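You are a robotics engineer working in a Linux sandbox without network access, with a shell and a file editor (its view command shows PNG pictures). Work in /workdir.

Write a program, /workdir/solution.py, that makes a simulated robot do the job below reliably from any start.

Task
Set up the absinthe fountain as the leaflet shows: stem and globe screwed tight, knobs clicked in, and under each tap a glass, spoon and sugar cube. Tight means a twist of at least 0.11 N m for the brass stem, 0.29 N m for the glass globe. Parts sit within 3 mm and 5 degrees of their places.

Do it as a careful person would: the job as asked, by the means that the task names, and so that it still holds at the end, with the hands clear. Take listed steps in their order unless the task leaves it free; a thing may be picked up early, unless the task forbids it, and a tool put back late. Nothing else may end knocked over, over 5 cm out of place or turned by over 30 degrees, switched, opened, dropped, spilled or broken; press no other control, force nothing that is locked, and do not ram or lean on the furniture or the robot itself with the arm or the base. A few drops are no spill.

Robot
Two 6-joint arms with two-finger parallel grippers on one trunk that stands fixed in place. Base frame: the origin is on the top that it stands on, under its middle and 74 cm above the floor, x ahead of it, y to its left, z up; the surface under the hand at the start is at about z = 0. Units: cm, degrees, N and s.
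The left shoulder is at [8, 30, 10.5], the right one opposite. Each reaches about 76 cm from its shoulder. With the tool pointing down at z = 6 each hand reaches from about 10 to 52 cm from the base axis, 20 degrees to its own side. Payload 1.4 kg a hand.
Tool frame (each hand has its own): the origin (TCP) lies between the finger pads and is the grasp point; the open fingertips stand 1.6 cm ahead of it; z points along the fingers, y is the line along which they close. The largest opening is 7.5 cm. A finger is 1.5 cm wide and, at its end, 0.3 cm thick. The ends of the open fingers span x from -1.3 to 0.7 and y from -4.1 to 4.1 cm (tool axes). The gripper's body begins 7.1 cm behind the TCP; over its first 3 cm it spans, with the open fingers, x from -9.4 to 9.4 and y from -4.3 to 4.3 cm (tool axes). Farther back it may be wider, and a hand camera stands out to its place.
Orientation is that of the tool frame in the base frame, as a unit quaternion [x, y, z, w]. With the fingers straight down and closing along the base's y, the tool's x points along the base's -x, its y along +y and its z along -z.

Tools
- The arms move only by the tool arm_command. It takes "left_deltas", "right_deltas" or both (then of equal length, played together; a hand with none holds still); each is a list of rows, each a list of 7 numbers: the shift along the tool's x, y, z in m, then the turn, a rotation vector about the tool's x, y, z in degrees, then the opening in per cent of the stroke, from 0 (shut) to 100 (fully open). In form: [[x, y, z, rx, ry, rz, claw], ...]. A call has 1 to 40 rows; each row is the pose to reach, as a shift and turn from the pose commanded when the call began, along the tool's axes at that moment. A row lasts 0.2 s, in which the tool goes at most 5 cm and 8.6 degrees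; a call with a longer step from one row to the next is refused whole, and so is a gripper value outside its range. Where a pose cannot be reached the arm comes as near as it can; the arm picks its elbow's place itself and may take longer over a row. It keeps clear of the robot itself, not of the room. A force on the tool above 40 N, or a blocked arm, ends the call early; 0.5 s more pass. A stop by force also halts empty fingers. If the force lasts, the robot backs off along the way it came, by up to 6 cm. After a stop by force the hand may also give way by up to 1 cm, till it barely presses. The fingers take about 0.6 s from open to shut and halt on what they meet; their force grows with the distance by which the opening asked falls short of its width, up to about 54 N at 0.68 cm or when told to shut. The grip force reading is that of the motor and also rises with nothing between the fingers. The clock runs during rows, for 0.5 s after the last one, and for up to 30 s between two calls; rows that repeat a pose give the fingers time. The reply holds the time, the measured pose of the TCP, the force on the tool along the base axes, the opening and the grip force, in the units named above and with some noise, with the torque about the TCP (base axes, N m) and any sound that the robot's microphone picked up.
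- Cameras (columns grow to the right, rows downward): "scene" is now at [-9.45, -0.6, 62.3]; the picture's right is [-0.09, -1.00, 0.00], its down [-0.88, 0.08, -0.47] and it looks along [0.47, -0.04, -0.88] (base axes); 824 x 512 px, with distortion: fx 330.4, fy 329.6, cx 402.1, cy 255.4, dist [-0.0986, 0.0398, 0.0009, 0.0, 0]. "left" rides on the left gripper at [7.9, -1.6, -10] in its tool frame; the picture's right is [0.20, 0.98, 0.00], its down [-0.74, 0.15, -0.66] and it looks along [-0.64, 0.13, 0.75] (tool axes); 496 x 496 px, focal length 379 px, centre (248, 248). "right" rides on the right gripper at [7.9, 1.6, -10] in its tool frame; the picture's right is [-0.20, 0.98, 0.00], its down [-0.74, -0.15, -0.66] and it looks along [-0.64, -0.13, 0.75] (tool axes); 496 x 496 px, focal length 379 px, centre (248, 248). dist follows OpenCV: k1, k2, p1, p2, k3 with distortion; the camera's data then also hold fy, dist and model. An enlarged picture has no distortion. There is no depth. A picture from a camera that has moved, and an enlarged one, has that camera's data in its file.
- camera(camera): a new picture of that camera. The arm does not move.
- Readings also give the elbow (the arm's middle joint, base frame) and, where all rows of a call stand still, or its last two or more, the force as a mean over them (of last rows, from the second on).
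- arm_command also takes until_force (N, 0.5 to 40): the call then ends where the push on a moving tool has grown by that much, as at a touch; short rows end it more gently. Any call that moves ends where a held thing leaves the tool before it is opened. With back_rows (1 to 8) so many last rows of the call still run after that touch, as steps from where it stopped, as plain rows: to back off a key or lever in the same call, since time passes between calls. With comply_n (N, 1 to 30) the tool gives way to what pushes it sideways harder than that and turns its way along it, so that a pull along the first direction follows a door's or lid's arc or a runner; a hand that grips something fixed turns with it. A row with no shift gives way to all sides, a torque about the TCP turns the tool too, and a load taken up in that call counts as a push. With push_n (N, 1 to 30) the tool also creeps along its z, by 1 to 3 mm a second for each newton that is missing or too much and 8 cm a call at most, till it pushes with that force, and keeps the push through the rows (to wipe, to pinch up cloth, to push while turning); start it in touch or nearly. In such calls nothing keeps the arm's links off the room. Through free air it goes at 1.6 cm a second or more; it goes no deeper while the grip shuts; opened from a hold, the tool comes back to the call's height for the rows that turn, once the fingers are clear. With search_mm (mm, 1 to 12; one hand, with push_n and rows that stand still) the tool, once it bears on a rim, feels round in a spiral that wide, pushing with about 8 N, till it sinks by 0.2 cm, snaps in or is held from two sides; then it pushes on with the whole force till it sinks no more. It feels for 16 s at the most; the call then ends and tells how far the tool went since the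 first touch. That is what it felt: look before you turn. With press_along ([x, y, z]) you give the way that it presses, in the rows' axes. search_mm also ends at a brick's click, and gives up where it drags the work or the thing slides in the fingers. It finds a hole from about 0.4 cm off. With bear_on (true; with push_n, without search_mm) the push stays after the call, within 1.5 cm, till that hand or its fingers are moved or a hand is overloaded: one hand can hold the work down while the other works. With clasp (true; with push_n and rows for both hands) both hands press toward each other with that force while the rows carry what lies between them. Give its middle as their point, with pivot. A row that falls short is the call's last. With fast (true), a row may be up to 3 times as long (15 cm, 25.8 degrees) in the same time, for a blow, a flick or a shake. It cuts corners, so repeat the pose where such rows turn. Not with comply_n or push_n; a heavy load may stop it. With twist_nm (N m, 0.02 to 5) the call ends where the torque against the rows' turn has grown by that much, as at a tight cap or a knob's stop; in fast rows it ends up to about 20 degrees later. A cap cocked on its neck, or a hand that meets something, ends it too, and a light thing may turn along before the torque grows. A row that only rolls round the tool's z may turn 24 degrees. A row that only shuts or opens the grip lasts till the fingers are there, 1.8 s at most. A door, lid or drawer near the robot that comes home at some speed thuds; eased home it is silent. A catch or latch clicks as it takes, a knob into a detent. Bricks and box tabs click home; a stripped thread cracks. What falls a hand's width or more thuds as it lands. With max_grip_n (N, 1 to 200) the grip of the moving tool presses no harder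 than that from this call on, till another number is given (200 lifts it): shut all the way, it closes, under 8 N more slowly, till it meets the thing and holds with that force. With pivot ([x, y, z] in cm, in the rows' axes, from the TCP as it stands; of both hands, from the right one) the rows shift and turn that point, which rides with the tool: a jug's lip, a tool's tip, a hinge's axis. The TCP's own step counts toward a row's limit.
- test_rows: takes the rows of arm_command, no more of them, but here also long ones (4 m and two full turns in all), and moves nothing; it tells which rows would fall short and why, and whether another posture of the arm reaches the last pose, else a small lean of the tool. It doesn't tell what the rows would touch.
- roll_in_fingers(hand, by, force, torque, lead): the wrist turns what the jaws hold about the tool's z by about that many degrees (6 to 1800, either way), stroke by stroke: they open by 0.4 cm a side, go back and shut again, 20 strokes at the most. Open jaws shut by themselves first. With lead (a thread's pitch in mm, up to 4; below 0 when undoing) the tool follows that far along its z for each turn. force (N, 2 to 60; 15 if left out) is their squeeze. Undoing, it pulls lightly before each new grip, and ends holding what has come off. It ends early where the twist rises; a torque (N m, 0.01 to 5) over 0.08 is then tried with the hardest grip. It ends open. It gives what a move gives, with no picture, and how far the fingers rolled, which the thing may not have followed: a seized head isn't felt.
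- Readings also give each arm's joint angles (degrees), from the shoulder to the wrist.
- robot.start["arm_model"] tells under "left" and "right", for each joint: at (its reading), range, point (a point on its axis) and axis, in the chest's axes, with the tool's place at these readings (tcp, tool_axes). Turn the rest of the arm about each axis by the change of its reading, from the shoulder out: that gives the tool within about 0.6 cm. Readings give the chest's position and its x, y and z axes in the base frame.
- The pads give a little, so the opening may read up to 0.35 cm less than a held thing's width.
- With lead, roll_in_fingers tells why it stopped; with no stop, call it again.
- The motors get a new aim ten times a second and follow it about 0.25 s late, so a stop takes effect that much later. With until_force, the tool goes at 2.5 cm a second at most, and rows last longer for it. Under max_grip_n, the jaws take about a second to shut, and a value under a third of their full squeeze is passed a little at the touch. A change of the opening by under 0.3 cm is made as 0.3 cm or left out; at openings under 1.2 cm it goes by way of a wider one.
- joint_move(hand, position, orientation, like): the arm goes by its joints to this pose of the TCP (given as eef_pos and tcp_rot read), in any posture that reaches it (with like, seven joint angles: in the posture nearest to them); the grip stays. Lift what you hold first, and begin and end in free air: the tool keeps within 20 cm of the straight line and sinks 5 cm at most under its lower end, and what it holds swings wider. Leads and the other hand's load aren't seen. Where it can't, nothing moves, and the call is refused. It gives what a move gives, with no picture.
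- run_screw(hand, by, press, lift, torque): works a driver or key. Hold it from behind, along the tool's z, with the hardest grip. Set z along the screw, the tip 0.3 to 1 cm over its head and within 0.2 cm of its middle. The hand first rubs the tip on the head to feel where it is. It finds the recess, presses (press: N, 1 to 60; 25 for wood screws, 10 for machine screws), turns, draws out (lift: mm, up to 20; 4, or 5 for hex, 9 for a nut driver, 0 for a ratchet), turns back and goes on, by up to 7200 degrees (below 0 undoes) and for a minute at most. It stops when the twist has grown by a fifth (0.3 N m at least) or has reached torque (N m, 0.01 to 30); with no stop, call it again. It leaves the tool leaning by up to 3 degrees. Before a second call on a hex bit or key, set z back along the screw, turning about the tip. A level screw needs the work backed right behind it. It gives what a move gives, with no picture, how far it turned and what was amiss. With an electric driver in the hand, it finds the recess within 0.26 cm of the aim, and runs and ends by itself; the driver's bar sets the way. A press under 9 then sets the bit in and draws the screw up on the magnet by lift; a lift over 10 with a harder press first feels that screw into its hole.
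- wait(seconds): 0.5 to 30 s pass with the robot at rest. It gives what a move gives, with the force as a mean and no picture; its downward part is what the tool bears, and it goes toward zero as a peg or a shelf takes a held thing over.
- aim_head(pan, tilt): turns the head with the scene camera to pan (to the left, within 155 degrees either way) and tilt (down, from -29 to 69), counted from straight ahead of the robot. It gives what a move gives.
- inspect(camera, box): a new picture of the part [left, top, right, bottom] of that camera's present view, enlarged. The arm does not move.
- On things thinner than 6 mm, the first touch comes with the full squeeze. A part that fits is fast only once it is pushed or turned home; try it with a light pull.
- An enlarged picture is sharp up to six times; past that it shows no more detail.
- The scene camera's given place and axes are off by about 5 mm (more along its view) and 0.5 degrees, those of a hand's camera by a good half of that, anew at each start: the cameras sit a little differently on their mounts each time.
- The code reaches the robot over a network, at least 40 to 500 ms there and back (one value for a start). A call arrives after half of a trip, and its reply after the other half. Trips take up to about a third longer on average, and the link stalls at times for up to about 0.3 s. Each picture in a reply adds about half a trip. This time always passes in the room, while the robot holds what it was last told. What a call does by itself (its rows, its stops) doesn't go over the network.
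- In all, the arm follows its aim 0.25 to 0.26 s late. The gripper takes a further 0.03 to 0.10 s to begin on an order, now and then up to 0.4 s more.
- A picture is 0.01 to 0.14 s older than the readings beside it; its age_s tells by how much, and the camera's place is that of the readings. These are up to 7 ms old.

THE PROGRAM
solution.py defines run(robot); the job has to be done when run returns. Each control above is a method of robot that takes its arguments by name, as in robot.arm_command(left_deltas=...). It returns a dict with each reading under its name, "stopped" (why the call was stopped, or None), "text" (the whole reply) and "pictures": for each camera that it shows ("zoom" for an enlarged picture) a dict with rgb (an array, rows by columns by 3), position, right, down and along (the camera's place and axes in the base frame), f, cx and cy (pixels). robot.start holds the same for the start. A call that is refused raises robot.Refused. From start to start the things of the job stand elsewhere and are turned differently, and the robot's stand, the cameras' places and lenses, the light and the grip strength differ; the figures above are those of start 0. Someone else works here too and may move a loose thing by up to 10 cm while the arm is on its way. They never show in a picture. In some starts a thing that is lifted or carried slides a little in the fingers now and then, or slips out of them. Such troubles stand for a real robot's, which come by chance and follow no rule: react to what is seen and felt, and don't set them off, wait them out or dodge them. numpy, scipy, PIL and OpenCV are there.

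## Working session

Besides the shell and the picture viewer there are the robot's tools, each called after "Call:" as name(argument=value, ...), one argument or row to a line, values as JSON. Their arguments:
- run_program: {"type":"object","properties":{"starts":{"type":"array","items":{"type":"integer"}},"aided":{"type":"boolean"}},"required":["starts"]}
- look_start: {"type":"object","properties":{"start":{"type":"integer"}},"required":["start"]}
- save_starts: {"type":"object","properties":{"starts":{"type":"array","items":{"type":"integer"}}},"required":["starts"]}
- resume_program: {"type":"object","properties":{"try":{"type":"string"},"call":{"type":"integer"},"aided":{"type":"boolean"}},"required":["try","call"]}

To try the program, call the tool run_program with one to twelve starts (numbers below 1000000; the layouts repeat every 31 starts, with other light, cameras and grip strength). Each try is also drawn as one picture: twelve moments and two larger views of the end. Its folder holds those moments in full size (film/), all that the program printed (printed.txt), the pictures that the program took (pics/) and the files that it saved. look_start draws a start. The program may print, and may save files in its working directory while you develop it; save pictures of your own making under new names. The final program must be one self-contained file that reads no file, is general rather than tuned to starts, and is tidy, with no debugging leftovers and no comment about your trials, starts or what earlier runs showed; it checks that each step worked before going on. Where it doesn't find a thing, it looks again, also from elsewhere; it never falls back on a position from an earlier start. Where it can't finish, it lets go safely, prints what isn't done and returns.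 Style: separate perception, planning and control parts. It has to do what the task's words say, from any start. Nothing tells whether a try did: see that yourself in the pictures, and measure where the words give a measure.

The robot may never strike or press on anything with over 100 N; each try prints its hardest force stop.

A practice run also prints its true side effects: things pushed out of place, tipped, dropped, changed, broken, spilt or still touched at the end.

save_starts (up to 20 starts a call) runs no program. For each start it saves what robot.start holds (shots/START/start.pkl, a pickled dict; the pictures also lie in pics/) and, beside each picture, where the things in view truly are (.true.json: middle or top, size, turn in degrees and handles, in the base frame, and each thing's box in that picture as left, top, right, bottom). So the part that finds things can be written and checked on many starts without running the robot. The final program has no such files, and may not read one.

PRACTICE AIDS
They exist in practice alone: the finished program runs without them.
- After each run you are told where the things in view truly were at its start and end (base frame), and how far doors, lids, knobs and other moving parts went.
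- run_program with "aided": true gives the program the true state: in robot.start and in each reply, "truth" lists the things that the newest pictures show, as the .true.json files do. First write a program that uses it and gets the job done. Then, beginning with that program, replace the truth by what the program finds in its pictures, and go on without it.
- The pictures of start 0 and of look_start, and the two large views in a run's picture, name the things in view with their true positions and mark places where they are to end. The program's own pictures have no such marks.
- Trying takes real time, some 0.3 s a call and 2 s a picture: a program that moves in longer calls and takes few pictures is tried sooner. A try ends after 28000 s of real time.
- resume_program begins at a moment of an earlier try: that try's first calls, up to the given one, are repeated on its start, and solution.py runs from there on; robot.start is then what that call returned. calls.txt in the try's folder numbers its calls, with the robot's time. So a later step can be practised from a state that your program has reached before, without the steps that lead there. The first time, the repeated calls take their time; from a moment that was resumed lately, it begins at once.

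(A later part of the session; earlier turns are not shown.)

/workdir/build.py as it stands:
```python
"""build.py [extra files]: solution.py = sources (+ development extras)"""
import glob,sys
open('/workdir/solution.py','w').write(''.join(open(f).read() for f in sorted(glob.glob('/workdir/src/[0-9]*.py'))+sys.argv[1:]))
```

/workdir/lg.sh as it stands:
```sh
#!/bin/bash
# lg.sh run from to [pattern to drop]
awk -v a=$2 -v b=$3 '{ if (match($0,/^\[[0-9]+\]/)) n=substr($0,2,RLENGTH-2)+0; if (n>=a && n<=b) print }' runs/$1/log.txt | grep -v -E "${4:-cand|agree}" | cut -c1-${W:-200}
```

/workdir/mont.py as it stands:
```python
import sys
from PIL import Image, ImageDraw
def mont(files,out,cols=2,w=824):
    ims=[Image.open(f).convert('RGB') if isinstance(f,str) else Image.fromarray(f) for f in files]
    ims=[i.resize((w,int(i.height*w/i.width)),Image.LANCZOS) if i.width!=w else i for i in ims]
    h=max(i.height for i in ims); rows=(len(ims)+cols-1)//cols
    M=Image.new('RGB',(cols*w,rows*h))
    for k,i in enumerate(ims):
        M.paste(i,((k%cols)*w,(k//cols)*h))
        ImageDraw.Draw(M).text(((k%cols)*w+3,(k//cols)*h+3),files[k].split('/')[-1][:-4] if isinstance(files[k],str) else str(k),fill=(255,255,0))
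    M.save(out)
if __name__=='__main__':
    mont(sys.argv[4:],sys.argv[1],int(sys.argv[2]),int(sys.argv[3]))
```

```bash
cd /workdir; W=200 ./lg.sh 055_start20 435 465 'agree|cand|REVIEW' | cut -c1-170 | head -22
```

```text
[435]    fit 0.1s crossarm 0.69 mv 0.09,0.4;
[435]    fit 0.3s crossarm 0.74/0.70 mv 0.10,0.5; tool [-0.   -0.02 -0.01  0.04  0.05  0.02]
[435]     revise crossarm 0.73 seen 1.62   w 3.21
[435] carry right goal[27.2  2.9 16.3]
[437] line_up right goal[27.2  2.9 16.3] 4.50 
[441]    fit 0.1s crossarm 0.00 mv 0.00,0.0;
[441]     revise crossarm 0.67 seen 0.82 MOVED 0.82,0.4  w 3.19
[441]    fit 0.6s base 0.84/0.87 mv 0.01,0.2; stem 0.74/0.00 mv 0.02,0.2; crossarm 0.69/0.66 mv 0.21,0.4; tool [-0.06  0.2  -0.02  0.11  0.42  0.16]
[441]     revise crossarm 0.69 seen 1.67   w 3.19
[447]    fit 0.1s crossarm 0.65 mv 0.11,0.1;
[447]    fit 0.6s base 0.81/0.87 mv 0.01,0.0; stem 0.72/0.71 mv 0.03,0.0; crossarm 0.69/0.65 mv 0.09,0.3; tool [ 0.01  0.02 -0.02  0.06  0.19 -0.11]
[447]     revise crossarm 0.70 seen 1.68   w 3.19
[454]    fit 0.2s crossarm 0.66 mv 0.04,0.2;
[454]    fit 0.6s base 0.80/0.86 mv 0.01,0.0; stem 0.72/0.76 mv 0.03,0.0; crossarm 0.68/0.66 mv 0.12,0.1; tool [ 0.03 -0.11 -0.02  0.14  0.16  0.03]
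[454]     revise crossarm 0.69 seen 1.67   w 3.19
[454] lower right goal[27.2  2.9 16.3] 3.30
[455] feel_in right goal[27.2  2.9 16.3] 3.00 0.15
[461]       ease F [1.7, 1.2, -1.3] M [-0.01, -0.01, 0.0] tcp [27.28  2.11 20.56] yaw 179.3
[461] let_go right
[465]    fit 1.8s base 0.80/0.84 mv 0.03,0.2; stem 0.63/0.81 mv 0.06,0.2; glass 0.77/0.00 mv 0.03,0.2; glass 0.73/0.00 mv 0.06,0.2; spoon 0.72/0.00 mv 0.05,0.2; spoon 0.7
[465]     revise stem 0.65 seen 0.87 MOVED 0.00,0.1 
[465]     revise glass 0.77 seen 0.79 MOVED 0.00,0.0 
```

```bash
cd /workdir; python build.py exp/hj.py; df -h /workdir | tail -1
```

```text
/dev/vda        252G   14G   68G  17% /
```

Call:
run_program(
  starts=[22,23,24,25,26,48],
)

```text
start 22: the program ran to its end; ended at 1373 s after 696 calls; force stops 0; side effects: none; picture: runs/056_start22/film.png
truly, at the start (base frame, cm): marble base middle [32.1, -3.6, 2.6], turned -88.0 degrees; brass crossarm middle [23.7, -48.2, 1.5], turned 89.0 degrees; brass lid middle [30.1, 23.3, 1.9], turned -113.0 degrees; absinthe glass middle [20.4, -8.1, 5.0], turned -142.0 degrees; slotted spoon middle [43.6, -12.1, 1.7], turned -5.0 degrees; sugar cube middle [45.0, 9.2, 1.2], turned -88.0 degrees; absinthe glass middle [29.5, 39.6, 5.0], turned -130.0 degrees; slotted spoon middle [49.4, -12.6, 1.7], turned -5.0 degrees; sugar cube middle [45.6, 4.8, 1.2], turned -78.0 degrees; brass stem middle [14.9, 1.2, 1.5], turned -101.0 degrees; green tap knob middle [29.0, -24.4, 0.9], turned -14.0 degrees; green tap knob middle [10.4, -12.1, 0.9], turned -92.0 degrees; glass globe middle [17.9, 20.0, 5.6], turned 20.0 degrees; small wooden block middle [40.5, -26.5, 1.0], turned 0.0 degrees; spoon rest middle [46.6, -11.0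, 0.8], turned -95.0 degrees; sugar dish middle [45.3, 7.0, 0.4], turned -83.0 degrees
truly, at the end (base frame, cm): marble base middle [32.1, -3.6, 2.6], turned -88.0 degrees; brass crossarm middle [32.0, -3.6, 17.7], turned 92.0 degrees; brass lid middle [32.0, -3.6, 31.5], turned -129.0 degrees; absinthe glass middle [32.3, -13.3, 7.1], turned 178.0 degrees; slotted spoon middle [30.0, -13.4, 12.3], turned -89.0 degrees; sugar cube middle [31.9, 6.2, 13.2], turned -89.0 degrees; absinthe glass middle [31.8, 6.2, 7.1], turned 136.0 degrees; slotted spoon middle [29.5, 6.0, 12.3], turned -88.0 degrees; sugar cube middle [32.3, -13.5, 13.2], turned -88.0 degrees; brass stem middle [32.1, -3.6, 12.2], turned -69.0 degrees; green tap knob middle [31.7, 3.9, 19.0], turned -142.0 degrees; green tap knob middle [32.3, -11.1, 19.0], turned -98.0 degrees; glass globe middle [32.1, -3.6, 24.8], turned -38.0 degrees
stem@169 glass@206 glass@244 spoon@271 spoon@309 cube@350 cube@380 crossarm@435 knob@491 knob@538 globe@663 lid@694 The fountain is set up.

END calls 696 real 1250s cpu 219s sim None

start 23: the program ran to its end; ended at 2222 s after 1223 calls; force stops 0; side effects: none; picture: runs/056_start23/film.png
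truly, at the start (base frame, cm): marble base middle [26.9, -19.6, 2.6], turned -75.0 degrees; brass lid middle [40.2, 19.2, 1.9], turned -41.0 degrees; absinthe glass middle [23.2, 3.2, 5.0], turned -101.0 degrees; slotted spoon middle [42.8, -27.4, 1.7], turned 4.0 degrees; sugar cube middle [44.3, -10.4, 1.2], turned -85.0 degrees; absinthe glass middle [19.0, 20.5, 5.0], turned -69.0 degrees; slotted spoon middle [48.6, -27.0, 1.7], turned 4.0 degrees; sugar cube middle [45.1, -14.7, 1.2], turned -75.0 degrees; brass stem middle [50.0, -44.4, 1.5], turned 75.0 degrees; green tap knob middle [20.5, -58.7, 0.9], turned 152.0 degrees; green tap knob middle [31.1, -41.8, 0.9], turned 83.0 degrees; glass globe middle [34.3, 3.5, 5.6], turned 72.0 degrees; spoon rest middle [45.6, -25.9, 0.8], turned -86.0 degrees; cocktail pick middle [37.5, 41.0, 6.9], turned 90.0 degrees; cocktail pick middle [41.5, 41.0, 6.9], turned 90.0 degrees; cocktail pick middle [33.5, 41.0, 6.9], turned 90.0 degrees
truly, at the end (base frame, cm): marble base middle [19.7, -18.9, 2.6], turned -75.0 degrees; brass crossarm middle [19.7, -18.9, 17.7], turned 106.0 degrees; brass lid middle [19.8, -18.9, 31.5], turned -90.0 degrees; absinthe glass middle [22.3, -28.4, 7.1], turned 178.0 degrees; slotted spoon middle [19.6, -8.8, 12.3], turned 105.0 degrees; sugar cube middle [22.2, -28.2, 13.2], turned -75.0 degrees; absinthe glass middle [17.3, -9.5, 7.1], turned -165.0 degrees; slotted spoon middle [24.6, -27.7, 12.3], turned 105.0 degrees; sugar cube middle [17.3, -9.4, 13.2], turned -75.0 degrees; brass stem middle [19.7, -18.9, 12.2], turned 126.0 degrees; green tap knob middle [17.6, -11.7, 19.0], turned -168.0 degrees; green tap knob middle [21.8, -26.1, 19.0], turned 105.0 degrees;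 glass globe middle [19.7, -18.9, 24.8], turned 15.0 degrees
Setback: the base is not where it was
[47]   ^ at fill>insert>bring>bring_out>calibrate
stem@270 glass@318 glass@345 spoon@378 spoon@411 cube@446 cube@472 crossarm@509 knob@597 Setback: the left arm met something
[715]   ^ at fill>click>ease>rows
Setback: the left arm met something
[728]   ^ at fill>click>ease>rows
Setback: the left arm met something
[742]   ^ at fill>click>ease>rows
Setback: the left arm met something
[760]   ^ at fill>click>ease>rows
[763] examine crossarm
[764]   -> True [0.07 2.96] None
[764] examine knob
[770]   -> False [0.01 0.01] None
[770] examine knob
[776]   -> True [0.03 0.03] None
Setback: the right arm fell short
[788]   ^ at fill>click>ease>rows
[792] examine crossarm
[792]   -> False [ 0.12 15.18] None
[825] examine cube
[831]   -> True [0.09 1.1 ] None
crossarm@831 Setback: the left arm met something
[844]   ^ at fill>click>ease>rows
Setback: the left arm met something
[857]   ^ at fill>click>ease>rows
Setback: the left arm met something
[874]   ^ at fill>click>ease>rows
[1030] examine crossarm
[1031]   -> False [0.07 1.46] None
globe@1031 [1080] examine crossarm
[1081]   -> False [0.06 1.32] None
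Setback: the crossarm is not quite in its place
[1081]   ^ at fill
[1129] examine crossarm
[1130]   -> False [0.06 1.24] None
Setback: the crossarm is not quite in its place
[1130]   ^ at fill
[1175] examine crossarm
[1176]   -> True [0.07 1.18] None
crossarm@1176 lid@1221 Not done: knob

END calls 1223 real 2038s cpu 399s sim None

start 24: the program ran to its end; ended at 1620 s after 858 calls; force stops 0; side effects: none; picture: runs/056_start24/film.png
truly, at the start (base frame, cm): marble base middle [31.5, 22.0, 2.6], turned -90.0 degrees; brass crossarm middle [41.8, -20.8, 1.5], turned -17.0 degrees; brass lid middle [19.4, 30.4, 1.9], turned 107.0 degrees; absinthe glass middle [37.9, 63.9, 5.0], turned -94.0 degrees; slotted spoon middle [42.4, 15.2, 1.7], turned 5.0 degrees; sugar cube middle [42.6, 33.0, 1.2], turned -88.0 degrees; absinthe glass middle [15.6, 52.4, 5.0], turned -78.0 degrees; slotted spoon middle [48.2, 15.6, 1.7], turned 5.0 degrees; sugar cube middle [43.1, 28.6, 1.2], turned -78.0 degrees; brass stem middle [16.8, -3.8, 1.5], turned 154.0 degrees; green tap knob middle [55.0, -6.7, 0.9], turned 174.0 degrees; green tap knob middle [13.9, 15.5, 0.9], turned -122.0 degrees; glass globe middle [37.8, 44.6, 5.6], turned -14.0 degrees; sugar dish middle [42.9, 30.8, 0.4], turned -83.0 degrees; spoon rest middle [45.2, 16.7, 0.8], turned -85.0 degrees; fountain leaflet middle [63.5, 20.1, 13.3], turned -86.0 degrees
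truly, at the end (base frame, cm): marble base middle [31.4, 22.0, 2.6], turned -90.0 degrees; brass crossarm middle [31.4, 22.0, 17.7], turned 90.0 degrees; brass lid middle [31.5, 22.0, 31.5], turned 87.0 degrees; absinthe glass middle [31.5, 12.3, 7.1], turned 158.0 degrees; slotted spoon middle [29.1, 12.1, 12.3], turned -90.0 degrees; sugar cube middle [31.3, 31.5, 13.2], turned -179.0 degrees; absinthe glass middle [31.4, 31.8, 7.1], turned -156.0 degrees; slotted spoon middle [28.9, 31.7, 12.3], turned -89.0 degrees; sugar cube middle [31.5, 12.1, 13.2], turned -90.0 degrees; brass stem middle [31.4, 22.0, 12.2], turned -98.0 degrees; green tap knob middle [31.4, 29.5, 19.0], turned -140.0 degrees; green tap knob middle [31.4, 14.5, 19.0], turned -70.0 degrees; glass globe middle [31.4, 22.0, 24.8], turned -93.0 degrees
stem@169 glass@216 glass@250 spoon@281 [333] examine glass
[340]   -> True [0.07 0.42] None
spoon@340 cube@372 [408] examine cube
[414]   -> True [0.17 1.02] None
cube@414 crossarm@463 knob@560 [649] examine crossarm
[649]   -> False [0.14 1.98] None
knob@649 [671] examine cube
[678]   -> True [0.17 0.97] None
crossarm@678 globe@796 lid@856 The fountain is set up.

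END calls 858 real 1539s cpu 293s sim None

start 25: the program ran to its end; ended at 2050 s after 1012 calls; force stops 0; side effects: none; picture: runs/056_start25/film.png
truly, at the start (base frame, cm): marble base middle [22.8, 9.9, 2.6], turned -11.0 degrees; brass crossarm middle [23.7, -14.1, 1.5], turned -94.0 degrees; brass lid middle [46.4, 28.9, 1.9], turned 74.0 degrees; absinthe glass middle [31.3, 24.3, 5.0], turned 76.0 degrees; slotted spoon middle [34.6, -10.2, 1.7], turned 20.0 degrees; sugar cube middle [46.9, 14.3, 1.2], turned -100.0 degrees; absinthe glass middle [33.3, 43.8, 5.0], turned 85.0 degrees; slotted spoon middle [40.1, -8.3, 1.7], turned 20.0 degrees; sugar cube middle [46.5, 9.9, 1.2], turned -90.0 degrees; brass stem middle [33.9, -36.5, 1.5], turned -128.0 degrees; green tap knob middle [48.0, -1.3, 0.9], turned -89.0 degrees; green tap knob middle [17.1, -10.6, 0.9], turned 126.0 degrees; glass globe middle [20.2, 41.1, 5.6], turned -83.0 degrees; small wooden block middle [40.5, -21.5, 1.0], turned 0.0 degrees; sugar dish middle [46.7, 12.1, 0.4], turned -95.0 degrees; spoon rest middle [36.9, -8.0, 0.8], turned -70.0 degrees
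truly, at the end (base frame, cm): marble base middle [22.8, 10.0, 2.6], turned -11.0 degrees; brass crossarm middle [23.7, -14.1, 1.5], turned -94.0 degrees; brass lid middle [46.4, 28.9, 1.9], turned 74.0 degrees; absinthe glass middle [32.4, 8.1, 7.1], turned 36.0 degrees; slotted spoon middle [13.6, 14.3, 12.3], turned 169.0 degrees; absinthe glass middle [13.3, 11.9, 7.1], turned 45.0 degrees; slotted spoon middle [32.9, 10.5, 12.3], turned 169.0 degrees; sugar cube middle [13.3, 11.9, 13.2], turned -101.0 degrees; brass stem middle [22.8, 10.0, 12.2], turned -135.0 degrees; green tap knob middle [48.0, -1.3, 0.9], turned -89.0 degrees; green tap knob middle [17.1, -10.6, 0.9], turned 126.0 degrees; glass globe middle [20.2, 41.1, 5.6], turned -83.0 degrees
Setback: the stem is not where it was
[64]   ^ at fill>insert>bring>take>reach
[64] look again ['stem']
[75] still missing []
Setback: the right hand did not get there
[107]   ^ at fill>insert>line_up>glide
Setback: the right hand did not get there
[159]   ^ at fill>insert>line_up>glide
stem@252 glass@304 glass@339 [390] examine glass
[397]   -> True [0.06 0.05] None
spoon@397 [431] examine spoon
[438]   -> False [0.22 0.16] None
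Setback: the spoon is not quite in its place
[438]   ^ at fill
spoon@480 [514] examine glass
[520]   -> True [0.05 0.15] None
cube@520 [548] examine spoon
[554]   -> False None None
[554] examine cube
[560]   -> False None None
Setback: the cube is not quite in its place
[560]   ^ at fill
[560] look again ['spoon', 'cube']
[661] still missing ['cube']
Setback: the left arm was stopped in row 1 (left hand): the held thing left the tool; the commanded pose is now the measured one
[677]   ^ at fill>insert>bring>take>shut_on>grip>rows
spoon@721 [721] look again ['cube']
[822] still missing ['cube']
Setback: no cube was found
[822]   ^ at find_all
[822] look again ['cube']
[915] still missing ['cube']
Setback: no cube was found
[915]   ^ at find_all
[915] look again ['cube']
[996] still missing []
Setback: no way was found to bring the cube to its place
[999]   ^ at fill>insert>bring
Setback: no way was found to bring the cube to its place
[1000]   ^ at fill>insert>bring
Setback: no way was found to bring the cube to its place
[1001]   ^ at fill>insert>bring
Setback: no way was found to bring the cube to its place
[1002]   ^ at fill>insert>bring
Setback: no way was found to bring the cube to its place
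[1003]   ^ at fill>insert>bring
Setback: no way was found to bring the cube to its place
[1004]   ^ at fill>insert>bring
Setback: no way was found to bring the cube to its place
[1005]   ^ at fill>insert>bring
Setback: no way was found to bring the cube to its place
[1006]   ^ at fill>insert>bring
Setback: no way was found to bring the cube to its place
[1007]   ^ at fill>insert>bring
Setback: no way was found to bring the cube to its place
[1008]   ^ at fill>insert>bring
Setback: no way was found to bring the cube to its place
[1009]   ^ at fill>insert>bring
Setback: no way was found to bring the cube to its place
[1010]   ^ at fill>insert>bring
Setback: no way was found to bring the cube to its place
[1011]   ^ at fill>insert>bring
Not done: cube, crossarm, knob, knob, globe, lid

END calls 1012 real 1672s cpu 377s sim 2049.8

start 26: the program ran to its end; ended at 1176 s after 575 calls; force stops 0; side effects: none; picture: runs/056_start26/film.png
truly, at the start (base frame, cm): marble base middle [16.3, 1.3, 2.6], turned -105.0 degrees; brass crossarm middle [43.8, -49.2, 1.5], turned 37.0 degrees; brass lid middle [40.3, 27.0, 1.9], turned -112.0 degrees; absinthe glass middle [15.3, 23.1, 5.0], turned -24.0 degrees; slotted spoon middle [36.8, -19.2, 1.7], turned 5.0 degrees; sugar cube middle [42.0, -1.3, 1.2], turned -108.0 degrees; absinthe glass middle [27.4, 25.1, 5.0], turned 100.0 degrees; slotted spoon middle [42.6, -18.7, 1.7], turned 5.0 degrees; sugar cube middle [41.0, -5.6, 1.2], turned -98.0 degrees; brass stem middle [29.3, -35.5, 1.5], turned 80.0 degrees; green tap knob middle [18.9, -17.4, 0.9], turned -79.0 degrees; green tap knob middle [13.6, -22.5, 0.9], turned -167.0 degrees; glass globe middle [37.4, 12.9, 5.6], turned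 107.0 degrees; small wooden block middle [40.5, -31.5, 1.0], turned 0.0 degrees; spoon rest middle [39.6, -17.6, 0.8], turned -85.0 degrees; pick block middle [33.5, 51.0, 1.3], turned 0.0 degrees
truly, at the end (base frame, cm): marble base middle [16.3, 1.2, 2.6], turned -105.0 degrees; brass crossarm middle [16.3, 1.2, 17.7], turned -107.0 degrees; brass lid middle [40.3, 27.0, 1.9], turned -112.0 degrees; absinthe glass middle [13.7, -8.2, 7.1], turned -32.0 degrees; slotted spoon middle [21.3, 10.1, 12.3], turned 74.0 degrees; sugar cube middle [19.0, 10.7, 13.2], turned 164.0 degrees; absinthe glass middle [18.9, 10.7, 7.1], turned 7.0 degrees; slotted spoon middle [16.1, -8.8, 12.3], turned 74.0 degrees; sugar cube middle [13.6, -8.2, 13.2], turned -105.0 degrees; brass stem middle [16.3, 1.2, 12.2], turned -82.0 degrees; green tap knob middle [18.5, 8.4, 19.0], turned -64.0 degrees; green tap knob middle [13.6, -22.5, 0.9], turned -167.0 degrees; glass globe middle [37.4, 12.9, 5.6], turned 107.0 degrees
Setback: the stem is not where it was
[62]   ^ at fill>insert>bring>carry>travel>follow>rows
[67] look again ['stem']
[77] still missing []
stem@232 glass@264 glass@310 spoon@338 spoon@376 cube@406 Setback: the cube is not where it was
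[412]   ^ at fill>insert>bring>take>reach
[412] look again ['cube']
[421] still missing []
cube@456 crossarm@500 knob@558 Setback: no way was found to bring the knob to its place
[559]   ^ at fill>insert>bring
Setback: no way was found to bring the knob to its place
[560]   ^ at fill>insert>bring
Setback: no way was found to bring the knob to its place
[561]   ^ at fill>insert>bring
Setback: no way was found to bring the knob to its place
[562]   ^ at fill>insert>bring
Setback: no way was found to bring the knob to its place
[563]   ^ at fill>insert>bring
Setback: no way was found to bring the knob to its place
[564]   ^ at fill>insert>bring
Setback: no way was found to bring the knob to its place
[565]   ^ at fill>insert>bring
Setback: no way was found to bring the knob to its place
[566]   ^ at fill>insert>bring
Setback: no way was found to bring the knob to its place
[567]   ^ at fill>insert>bring
Setback: no way was found to bring the knob to its place
[568]   ^ at fill>insert>bring
Setback: no way was found to bring the knob to its place
[569]   ^ at fill>insert>bring
Setback: no way was found to bring the knob to its place
[570]   ^ at fill>insert>bring
Setback: no way was found to bring the knob to its place
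[571]   ^ at fill>insert>bring
Setback: no way was found to bring the knob to its place
[572]   ^ at fill>insert>bring
Setback: no way was found to bring the knob to its place
[573]   ^ at fill>insert>bring
Setback: no way was found to bring the knob to its place
[574]   ^ at fill>insert>bring
Not done: knob, globe, lid

END calls 575 real 1121s cpu 266s sim 1175.4

start 48: the program ran to its end; ended at 1780 s after 821 calls; force stops 0; side effects: none; picture: runs/056_start48/film.png
truly, at the start (base frame, cm): marble base middle [33.0, -30.7, 2.6], turned -91.0 degrees; brass crossarm middle [17.1, -58.2, 1.5], turned 3.0 degrees; brass lid middle [35.7, 2.0, 1.9], turned -173.0 degrees; absinthe glass middle [19.7, -39.0, 5.0], turned -89.0 degrees; slotted spoon middle [43.5, -37.9, 1.7], turned -3.0 degrees; sugar cube middle [47.8, -20.4, 1.2], turned -98.0 degrees; absinthe glass middle [12.6, -18.3, 5.0], turned 86.0 degrees; slotted spoon middle [49.3, -38.2, 1.7], turned -3.0 degrees; sugar cube middle [47.6, -24.8, 1.2], turned -88.0 degrees; brass stem middle [53.6, -60.9, 1.5], turned -177.0 degrees; green tap knob middle [26.7, -49.2, 0.9], turned -59.0 degrees; green tap knob middle [51.4, -49.4, 0.9], turned -51.0 degrees; glass globe middle [24.4, -6.8, 5.6], turned -165.0 degrees; cocktail pick middle [41.5, 31.0, 6.9], turned 90.0 degrees; cocktail pick middle [37.5, 31.0, 6.9], turned 90.0 degrees; cocktail pick middle [33.5, 31.0, 6.9], turned 90.0 degrees
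truly, at the end (base frame, cm): marble base middle [33.2, -30.9, 2.6], turned -92.0 degrees; brass crossarm middle [33.2, -30.9, 17.7], turned 87.0 degrees; brass lid middle [33.3, -30.9, 31.5], turned 135.0 degrees; absinthe glass middle [32.8, -40.6, 7.1], turned -113.0 degrees; slotted spoon middle [30.5, -40.5, 12.3], turned -92.0 degrees; sugar cube middle [33.6, -21.1, 13.2], turned 178.0 degrees; absinthe glass middle [33.5, -21.1, 7.1], turned 107.0 degrees; slotted spoon middle [31.1, -21.0, 12.3], turned -92.0 degrees; sugar cube middle [32.9, -40.6, 13.2], turned 178.0 degrees; brass stem middle [33.2, -30.9, 12.2], turned 142.0 degrees; green tap knob middle [32.9, -38.4, 19.0], turned -165.0 degrees; green tap knob middle [33.6, -23.4, 19.0], turned 115.0 degrees; glass globe middle [33.2, -30.9, 24.8], turned 118.0 degrees
stem@189 glass@225 glass@255 spoon@292 spoon@327 cube@359 cube@395 crossarm@442 knob@552 [644] examine crossarm
[644]   -> False [0.12 2.03] None
knob@644 crossarm@665 globe@789 lid@819 The fountain is set up.

END calls 821 real 1587s cpu 282s sim None
```

```bash
cd /workdir; W=200 ./lg.sh 056_start25 520 562 'agree|cand|REVIEW|park' | cut -c1-190 | head -48; ls runs/056_start25/fits | awk -F. '$1>=520 && $1<=560' | tr '\n' ' '
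```

```text
[520]    fit 0.8s base 0.79/0.80 mv 0.00,0.0; stem 0.73/0.00 mv 0.01,0.0; glass 0.00/0.00 mv 0.01,0.0; spoon 0.73/0.73 mv 0.01,0.0; spoon 0.00/0.00 mv 0.01,0.0; cube 0.00/0.00 mv 0.01,0.0; g
[520]     revise glass 0.71 seen 1.70 MOVED 0.00,0.0 
[520]   -> True [0.05 0.15] None
[520]
        stem [-0.02 -0.02  0.04]0.1
        glass [-0.05 -0.   -0.  ]0.1
        glass [-0.09  0.01 -0.  ]0.1
        spoon [-0.03  0.08  0.01]0.8
        spoon [-0.    0.01  0.02]0.4
        cube [-0.15  0.01  0.  ]0.4
[520] == PLACE cube cpu 228
[521] take cube[46.9 14.7  1.2] left tilt 15 at [0.3 0.  2.4]
[521] reach cube[46.9 14.7  1.2] left tilt 15 at [0.3 0.  2.4] 
[524]    fit 0.2s cube 0.76/0.67 mv 0.03,0.4; tool [-0.07  0.02  0.05  0.11 -0.   -0.01]
[527]    width 1.55
[531]    fit 0.1s cube 0.63 mv 0.18,0.5;
[531]    fit 0.1s cube 0.72/0.63 mv 0.11,0.4; tool [-0.08  0.02 -0.04  0.1  -0.01 -0.02]
[531]     revise cube 0.69 seen 1.67   w 1.55
[531] carry left goal[32.3  8.4 12.4]
[532] line_up left goal[32.3  8.4 12.4] 0.70 
[534]    fit 0.1s cube 0.68 mv 0.05,0.3;
[534]    fit 0.6s base 0.61/0.79 mv 0.00,0.1; stem 0.70/0.70 mv 0.01,0.1; spoon 0.00/0.00 mv 0.03,0.1; cube 0.73/0.66 mv 0.25,0.2; tool [-0.27 -0.02 -0.02 -0.05 -0.08 -0.2 ]
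[534]     revise cube 0.70 seen 1.56   w 1.55
[539]    fit 0.1s cube 0.70 mv 0.08,0.5;
[539]    fit 0.6s base 0.65/0.80 mv 0.00,0.0; stem 0.73/0.69 mv 0.01,0.0; spoon 0.00/0.00 mv 0.01,0.0; cube 0.68/0.70 mv 0.18,0.1; tool [-0.17  0.04 -0.02  0.02 -0.05 -0.07]
[539]     revise cube 0.70 seen 1.44   w 1.55
[539] lower left goal[32.3  8.4 12.4] 0.10
[544] let_go left
[548]    fit 1.7s base 0.65/0.81 mv 0.03,0.1; stem 0.71/0.68 mv 0.04,0.1; glass 0.58/0.80 mv 0.03,0.1; glass 0.71/0.00 mv 0.02,0.1; spoon 0.00/0.00 mv 0.05,0.1; spoon 0.77/0.00 mv 0.04,0.4; 
[548]     revise stem 0.68 seen 1.66 MOVED 0.00,0.1 
[548]     revise glass 0.67 seen 1.32 MOVED 0.02,0.1 
[548]     revise glass 0.67 seen 0.93 MOVED 0.01,0.1 
[548]     revise spoon 0.14 seen 1.68 MOVED 0.01,0.0 
[548]     revise spoon 0.76 seen 0.89 MOVED 0.01,0.0 
[548]     revise cube 0.16 seen 1.95 MOVED 0.01,0.0 
[548]     revise cube 0.72 seen 1.00 MOVED 0.01,0.0 
[548] examine spoon
[548] close_views spoon[32.8 10.6 12.3] 
[550]    fit 0.4s base 0.84 mv 0.00,0.0; stem 0.79 mv 0.00,0.0; glass 0.59 mv 0.01,0.0; glass 0.00 mv 0.00,0.0; spoon 0.00 mv 0.01,0.0; cube 0.00 mv 0.01,0.0; cube 0.00 mv 0.01,0.0; tool [-0
[553]    fit 0.4s base 0.87 mv 0.00,0.1; stem 0.75 mv 0.01,0.1; glass 0.59 mv 0.01,0.1; glass 0.00 mv 0.00,0.1; spoon 0.00 mv 0.01,0.1; cube 0.00 mv 0.01,0.1; cube 0.00 mv 0.01,0.1; tool [ 0
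[554]    fit 1.0s base 0.79/0.72 mv 0.00,0.0; stem 0.75/0.73 mv 0.01,0.1; glass 0.70/0.68 mv 0.00,0.0; glass 0.00/0.00 mv 0.01,0.0; spoon 0.00/0.00 mv 0.01,0.0; cube 0.00/0.00 mv 0.01,0.0; c
[554]     revise spoon 0.11 seen 1.69 MOVED 0.01,0.0 
[554]   -> False None None
[554] examine cube
[554] close_views cube[32.3  8.4 13.2] 
[556]    fit 0.3s base 0.85 mv 0.01,0.1; stem 0.76 mv 0.01,0.1; glass 0.62 mv 0.02,0.1; glass 0.00 mv 0.00,0.1; spoon 0.00 mv 0.01,0.1; cube 0.00 mv 0.01,0.1; tool [-0.09 -0.1  -0.11  0.12 -
[559]    fit 0.3s base 0.85 mv 0.00,0.0; stem 0.79 mv 0.02,0.0; glass 0.75 mv 0.00,0.1; glass 0.00 mv 0.01,0.0; spoon 0.00 mv 0.01,0.0; cube 0.00 mv 0.01,0.0; tool [-0.04 -0.13  0.02  0.02 -
[560]    fit 0.6s base 0.81/0.00 mv 0.00,0.0; stem 0.00/0.00 mv 0.00,0.0; glass 0.83/0.83 mv 0.00,0.1; glass 0.00/0.00 mv 0.00,0.0; spoon 0.00/0.00 mv 0.01,0.0; cube 0.00/0.00 mv 0.01,0.0; c
0520.jpg 0524.jpg 0531.jpg 0534.jpg 0539.jpg 0548.jpg 0550.jpg 0553.jpg 0554.jpg 0556.jpg 0559.jpg 0560.jpg 
```

```bash
cd /workdir; W=200 ./lg.sh 056_start25 480 520 'agree|cand|REVIEW|park' | cut -c1-220 | sed -n '8,45p'; cd runs/056_start25/fits; ls | awk -F. '$1>=438 && $1<=520' | tr '\n' ' '; python /workdir/mont.py /workdir/t.png 2 800 0480.jpg 0514.jpg 0534.jpg 0548.jpg
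```

```text
        stem [0.01 0.   0.13]0.1
        glass [-0.12 -0.03  0.  ]0.1
        glass [-0.09 -0.03 -0.  ]0.1
        spoon [-0.09 -0.02  0.  ]0.7
        spoon [-0.03 -0.07  0.  ]0.1
[480] == PLACE cube cpu 217
[483] take cube[46.5 10.3  1.2] left tilt 12 at [ 0.3 -0.   2.4]
[483] reach cube[46.5 10.3  1.2] left tilt 12 at [ 0.3 -0.   2.4] 
[486]    fit 0.3s cube 0.73/0.68 mv 0.05,0.3; tool [-0.    0.1   0.13 -0.01  0.18  0.12]
[490]    width 1.58
[495]    fit 0.1s cube 0.76 mv 0.07,2.5;
[495]    fit 0.1s cube 0.60/0.76 mv 0.12,2.2; tool [-0.08  0.01  0.02 -0.01 -0.05 -0.02]
[495]     revise cube 0.72 seen 1.13   w 1.58
[495] carry left goal[13.1 12.  12.4]
[496] line_up left goal[13.1 12.  12.4] 0.70 
[498]    fit 0.1s cube 0.75 mv 0.04,0.3;
[498]    fit 0.6s base 0.71/0.82 mv 0.01,0.1; stem 0.00/0.68 mv 0.08,0.1; spoon 0.67/0.67 mv 0.06,0.1; cube 0.00/0.75 mv 0.08,0.2; tool [-0.02  0.05  0.03 -0.11 -0.14  0.08]
[498]     revise cube 0.75 seen 0.88   w 1.58
[504]    fit 0.1s cube 0.72 mv 0.04,0.3;
[504]    fit 0.6s base 0.72/0.82 mv 0.01,0.0; stem 0.00/0.69 mv 0.01,0.1; spoon 0.61/0.66 mv 0.02,0.1; cube 0.00/0.73 mv 0.09,0.3; tool [-0.07 -0.07  0.03  0.03 -0.19  0.28]
[504]     revise cube 0.74 seen 0.86   w 1.58
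[507]    fit 0.1s cube 0.71 mv 0.06,0.2;
[507]    fit 0.5s base 0.72/0.82 mv 0.01,0.0; stem 0.00/0.70 mv 0.00,0.0; spoon 0.62/0.66 mv 0.01,0.0; cube 0.00/0.71 mv 0.05,0.1; tool [-0.04 -0.05  0.03  0.01 -0.14  0.14]
[507]     revise cube 0.71 seen 0.89   w 1.58
[507] lower left goal[13.1 12.  12.4] 0.10
[510] let_go left
[514]    fit 1.3s base 0.63/0.83 mv 0.03,0.2; stem 0.00/0.67 mv 0.05,0.2; glass 0.70/0.00 mv 0.18,0.2; glass 0.70/0.71 mv 0.04,0.2; spoon 0.00/0.00 mv 0.08,0.2; spoon 0.61/0.68 mv 0.05,0.4; cube 0.00/
[514]     revise stem 0.70 seen 0.79 MOVED 0.00,0.0 
[514]     revise glass 0.71 seen 0.14 MOVED 0.01,0.2 
[514]     revise glass 0.70 seen 1.35 MOVED 0.01,0.2 
[514]     revise spoon 0.00 seen 0.00 MOVED 0.00,0.0 
[514]     revise spoon 0.66 seen 1.04 MOVED 0.01,0.0 
[514]     revise cube 0.68 seen 1.00 MOVED 0.01,0.1 
[514] examine glass
[514] close_views glass[32.6  8.4  7.2] 
[516]    fit 0.3s base 0.85 mv 0.00,0.0; stem 0.73 mv 0.00,0.0; glass 0.00 mv 0.00,0.0; spoon 0.66 mv 0.10,0.1; spoon 0.00 mv 0.00,0.0; cube 0.00 mv 0.00,0.0; tool [-0.01 -0.03  0.02 -0.13  0.   -0.06
[519]    fit 0.3s base 0.86 mv 0.00,0.0; stem 0.67 mv 0.01,0.0; glass 0.00 mv 0.00,0.0; spoon 0.76 mv 0.02,0.2; spoon 0.00 mv 0.00,0.0; cube 0.00 mv 0.00,0.0; tool [-0.02 -0.04  0.03  0.02 -0.07  0.01
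[520]    fit 0.8s base 0.79/0.80 mv 0.00,0.0; stem 0.73/0.00 mv 0.01,0.0; glass 0.00/0.00 mv 0.01,0.0; spoon 0.73/0.73 mv 0.01,0.0; spoon 0.00/0.00 mv 0.01,0.0; cube 0.00/0.00 mv 0.01,0.0; glass 0.72/
0438.jpg 0442.jpg 0448.jpg 0450.jpg 0457.jpg 0464.jpg 0471.jpg 0480.jpg 0486.jpg 0495.jpg 0498.jpg 0504.jpg 0507.jpg 0514.jpg 0516.jpg 0519.jpg 0520.jpg 
```

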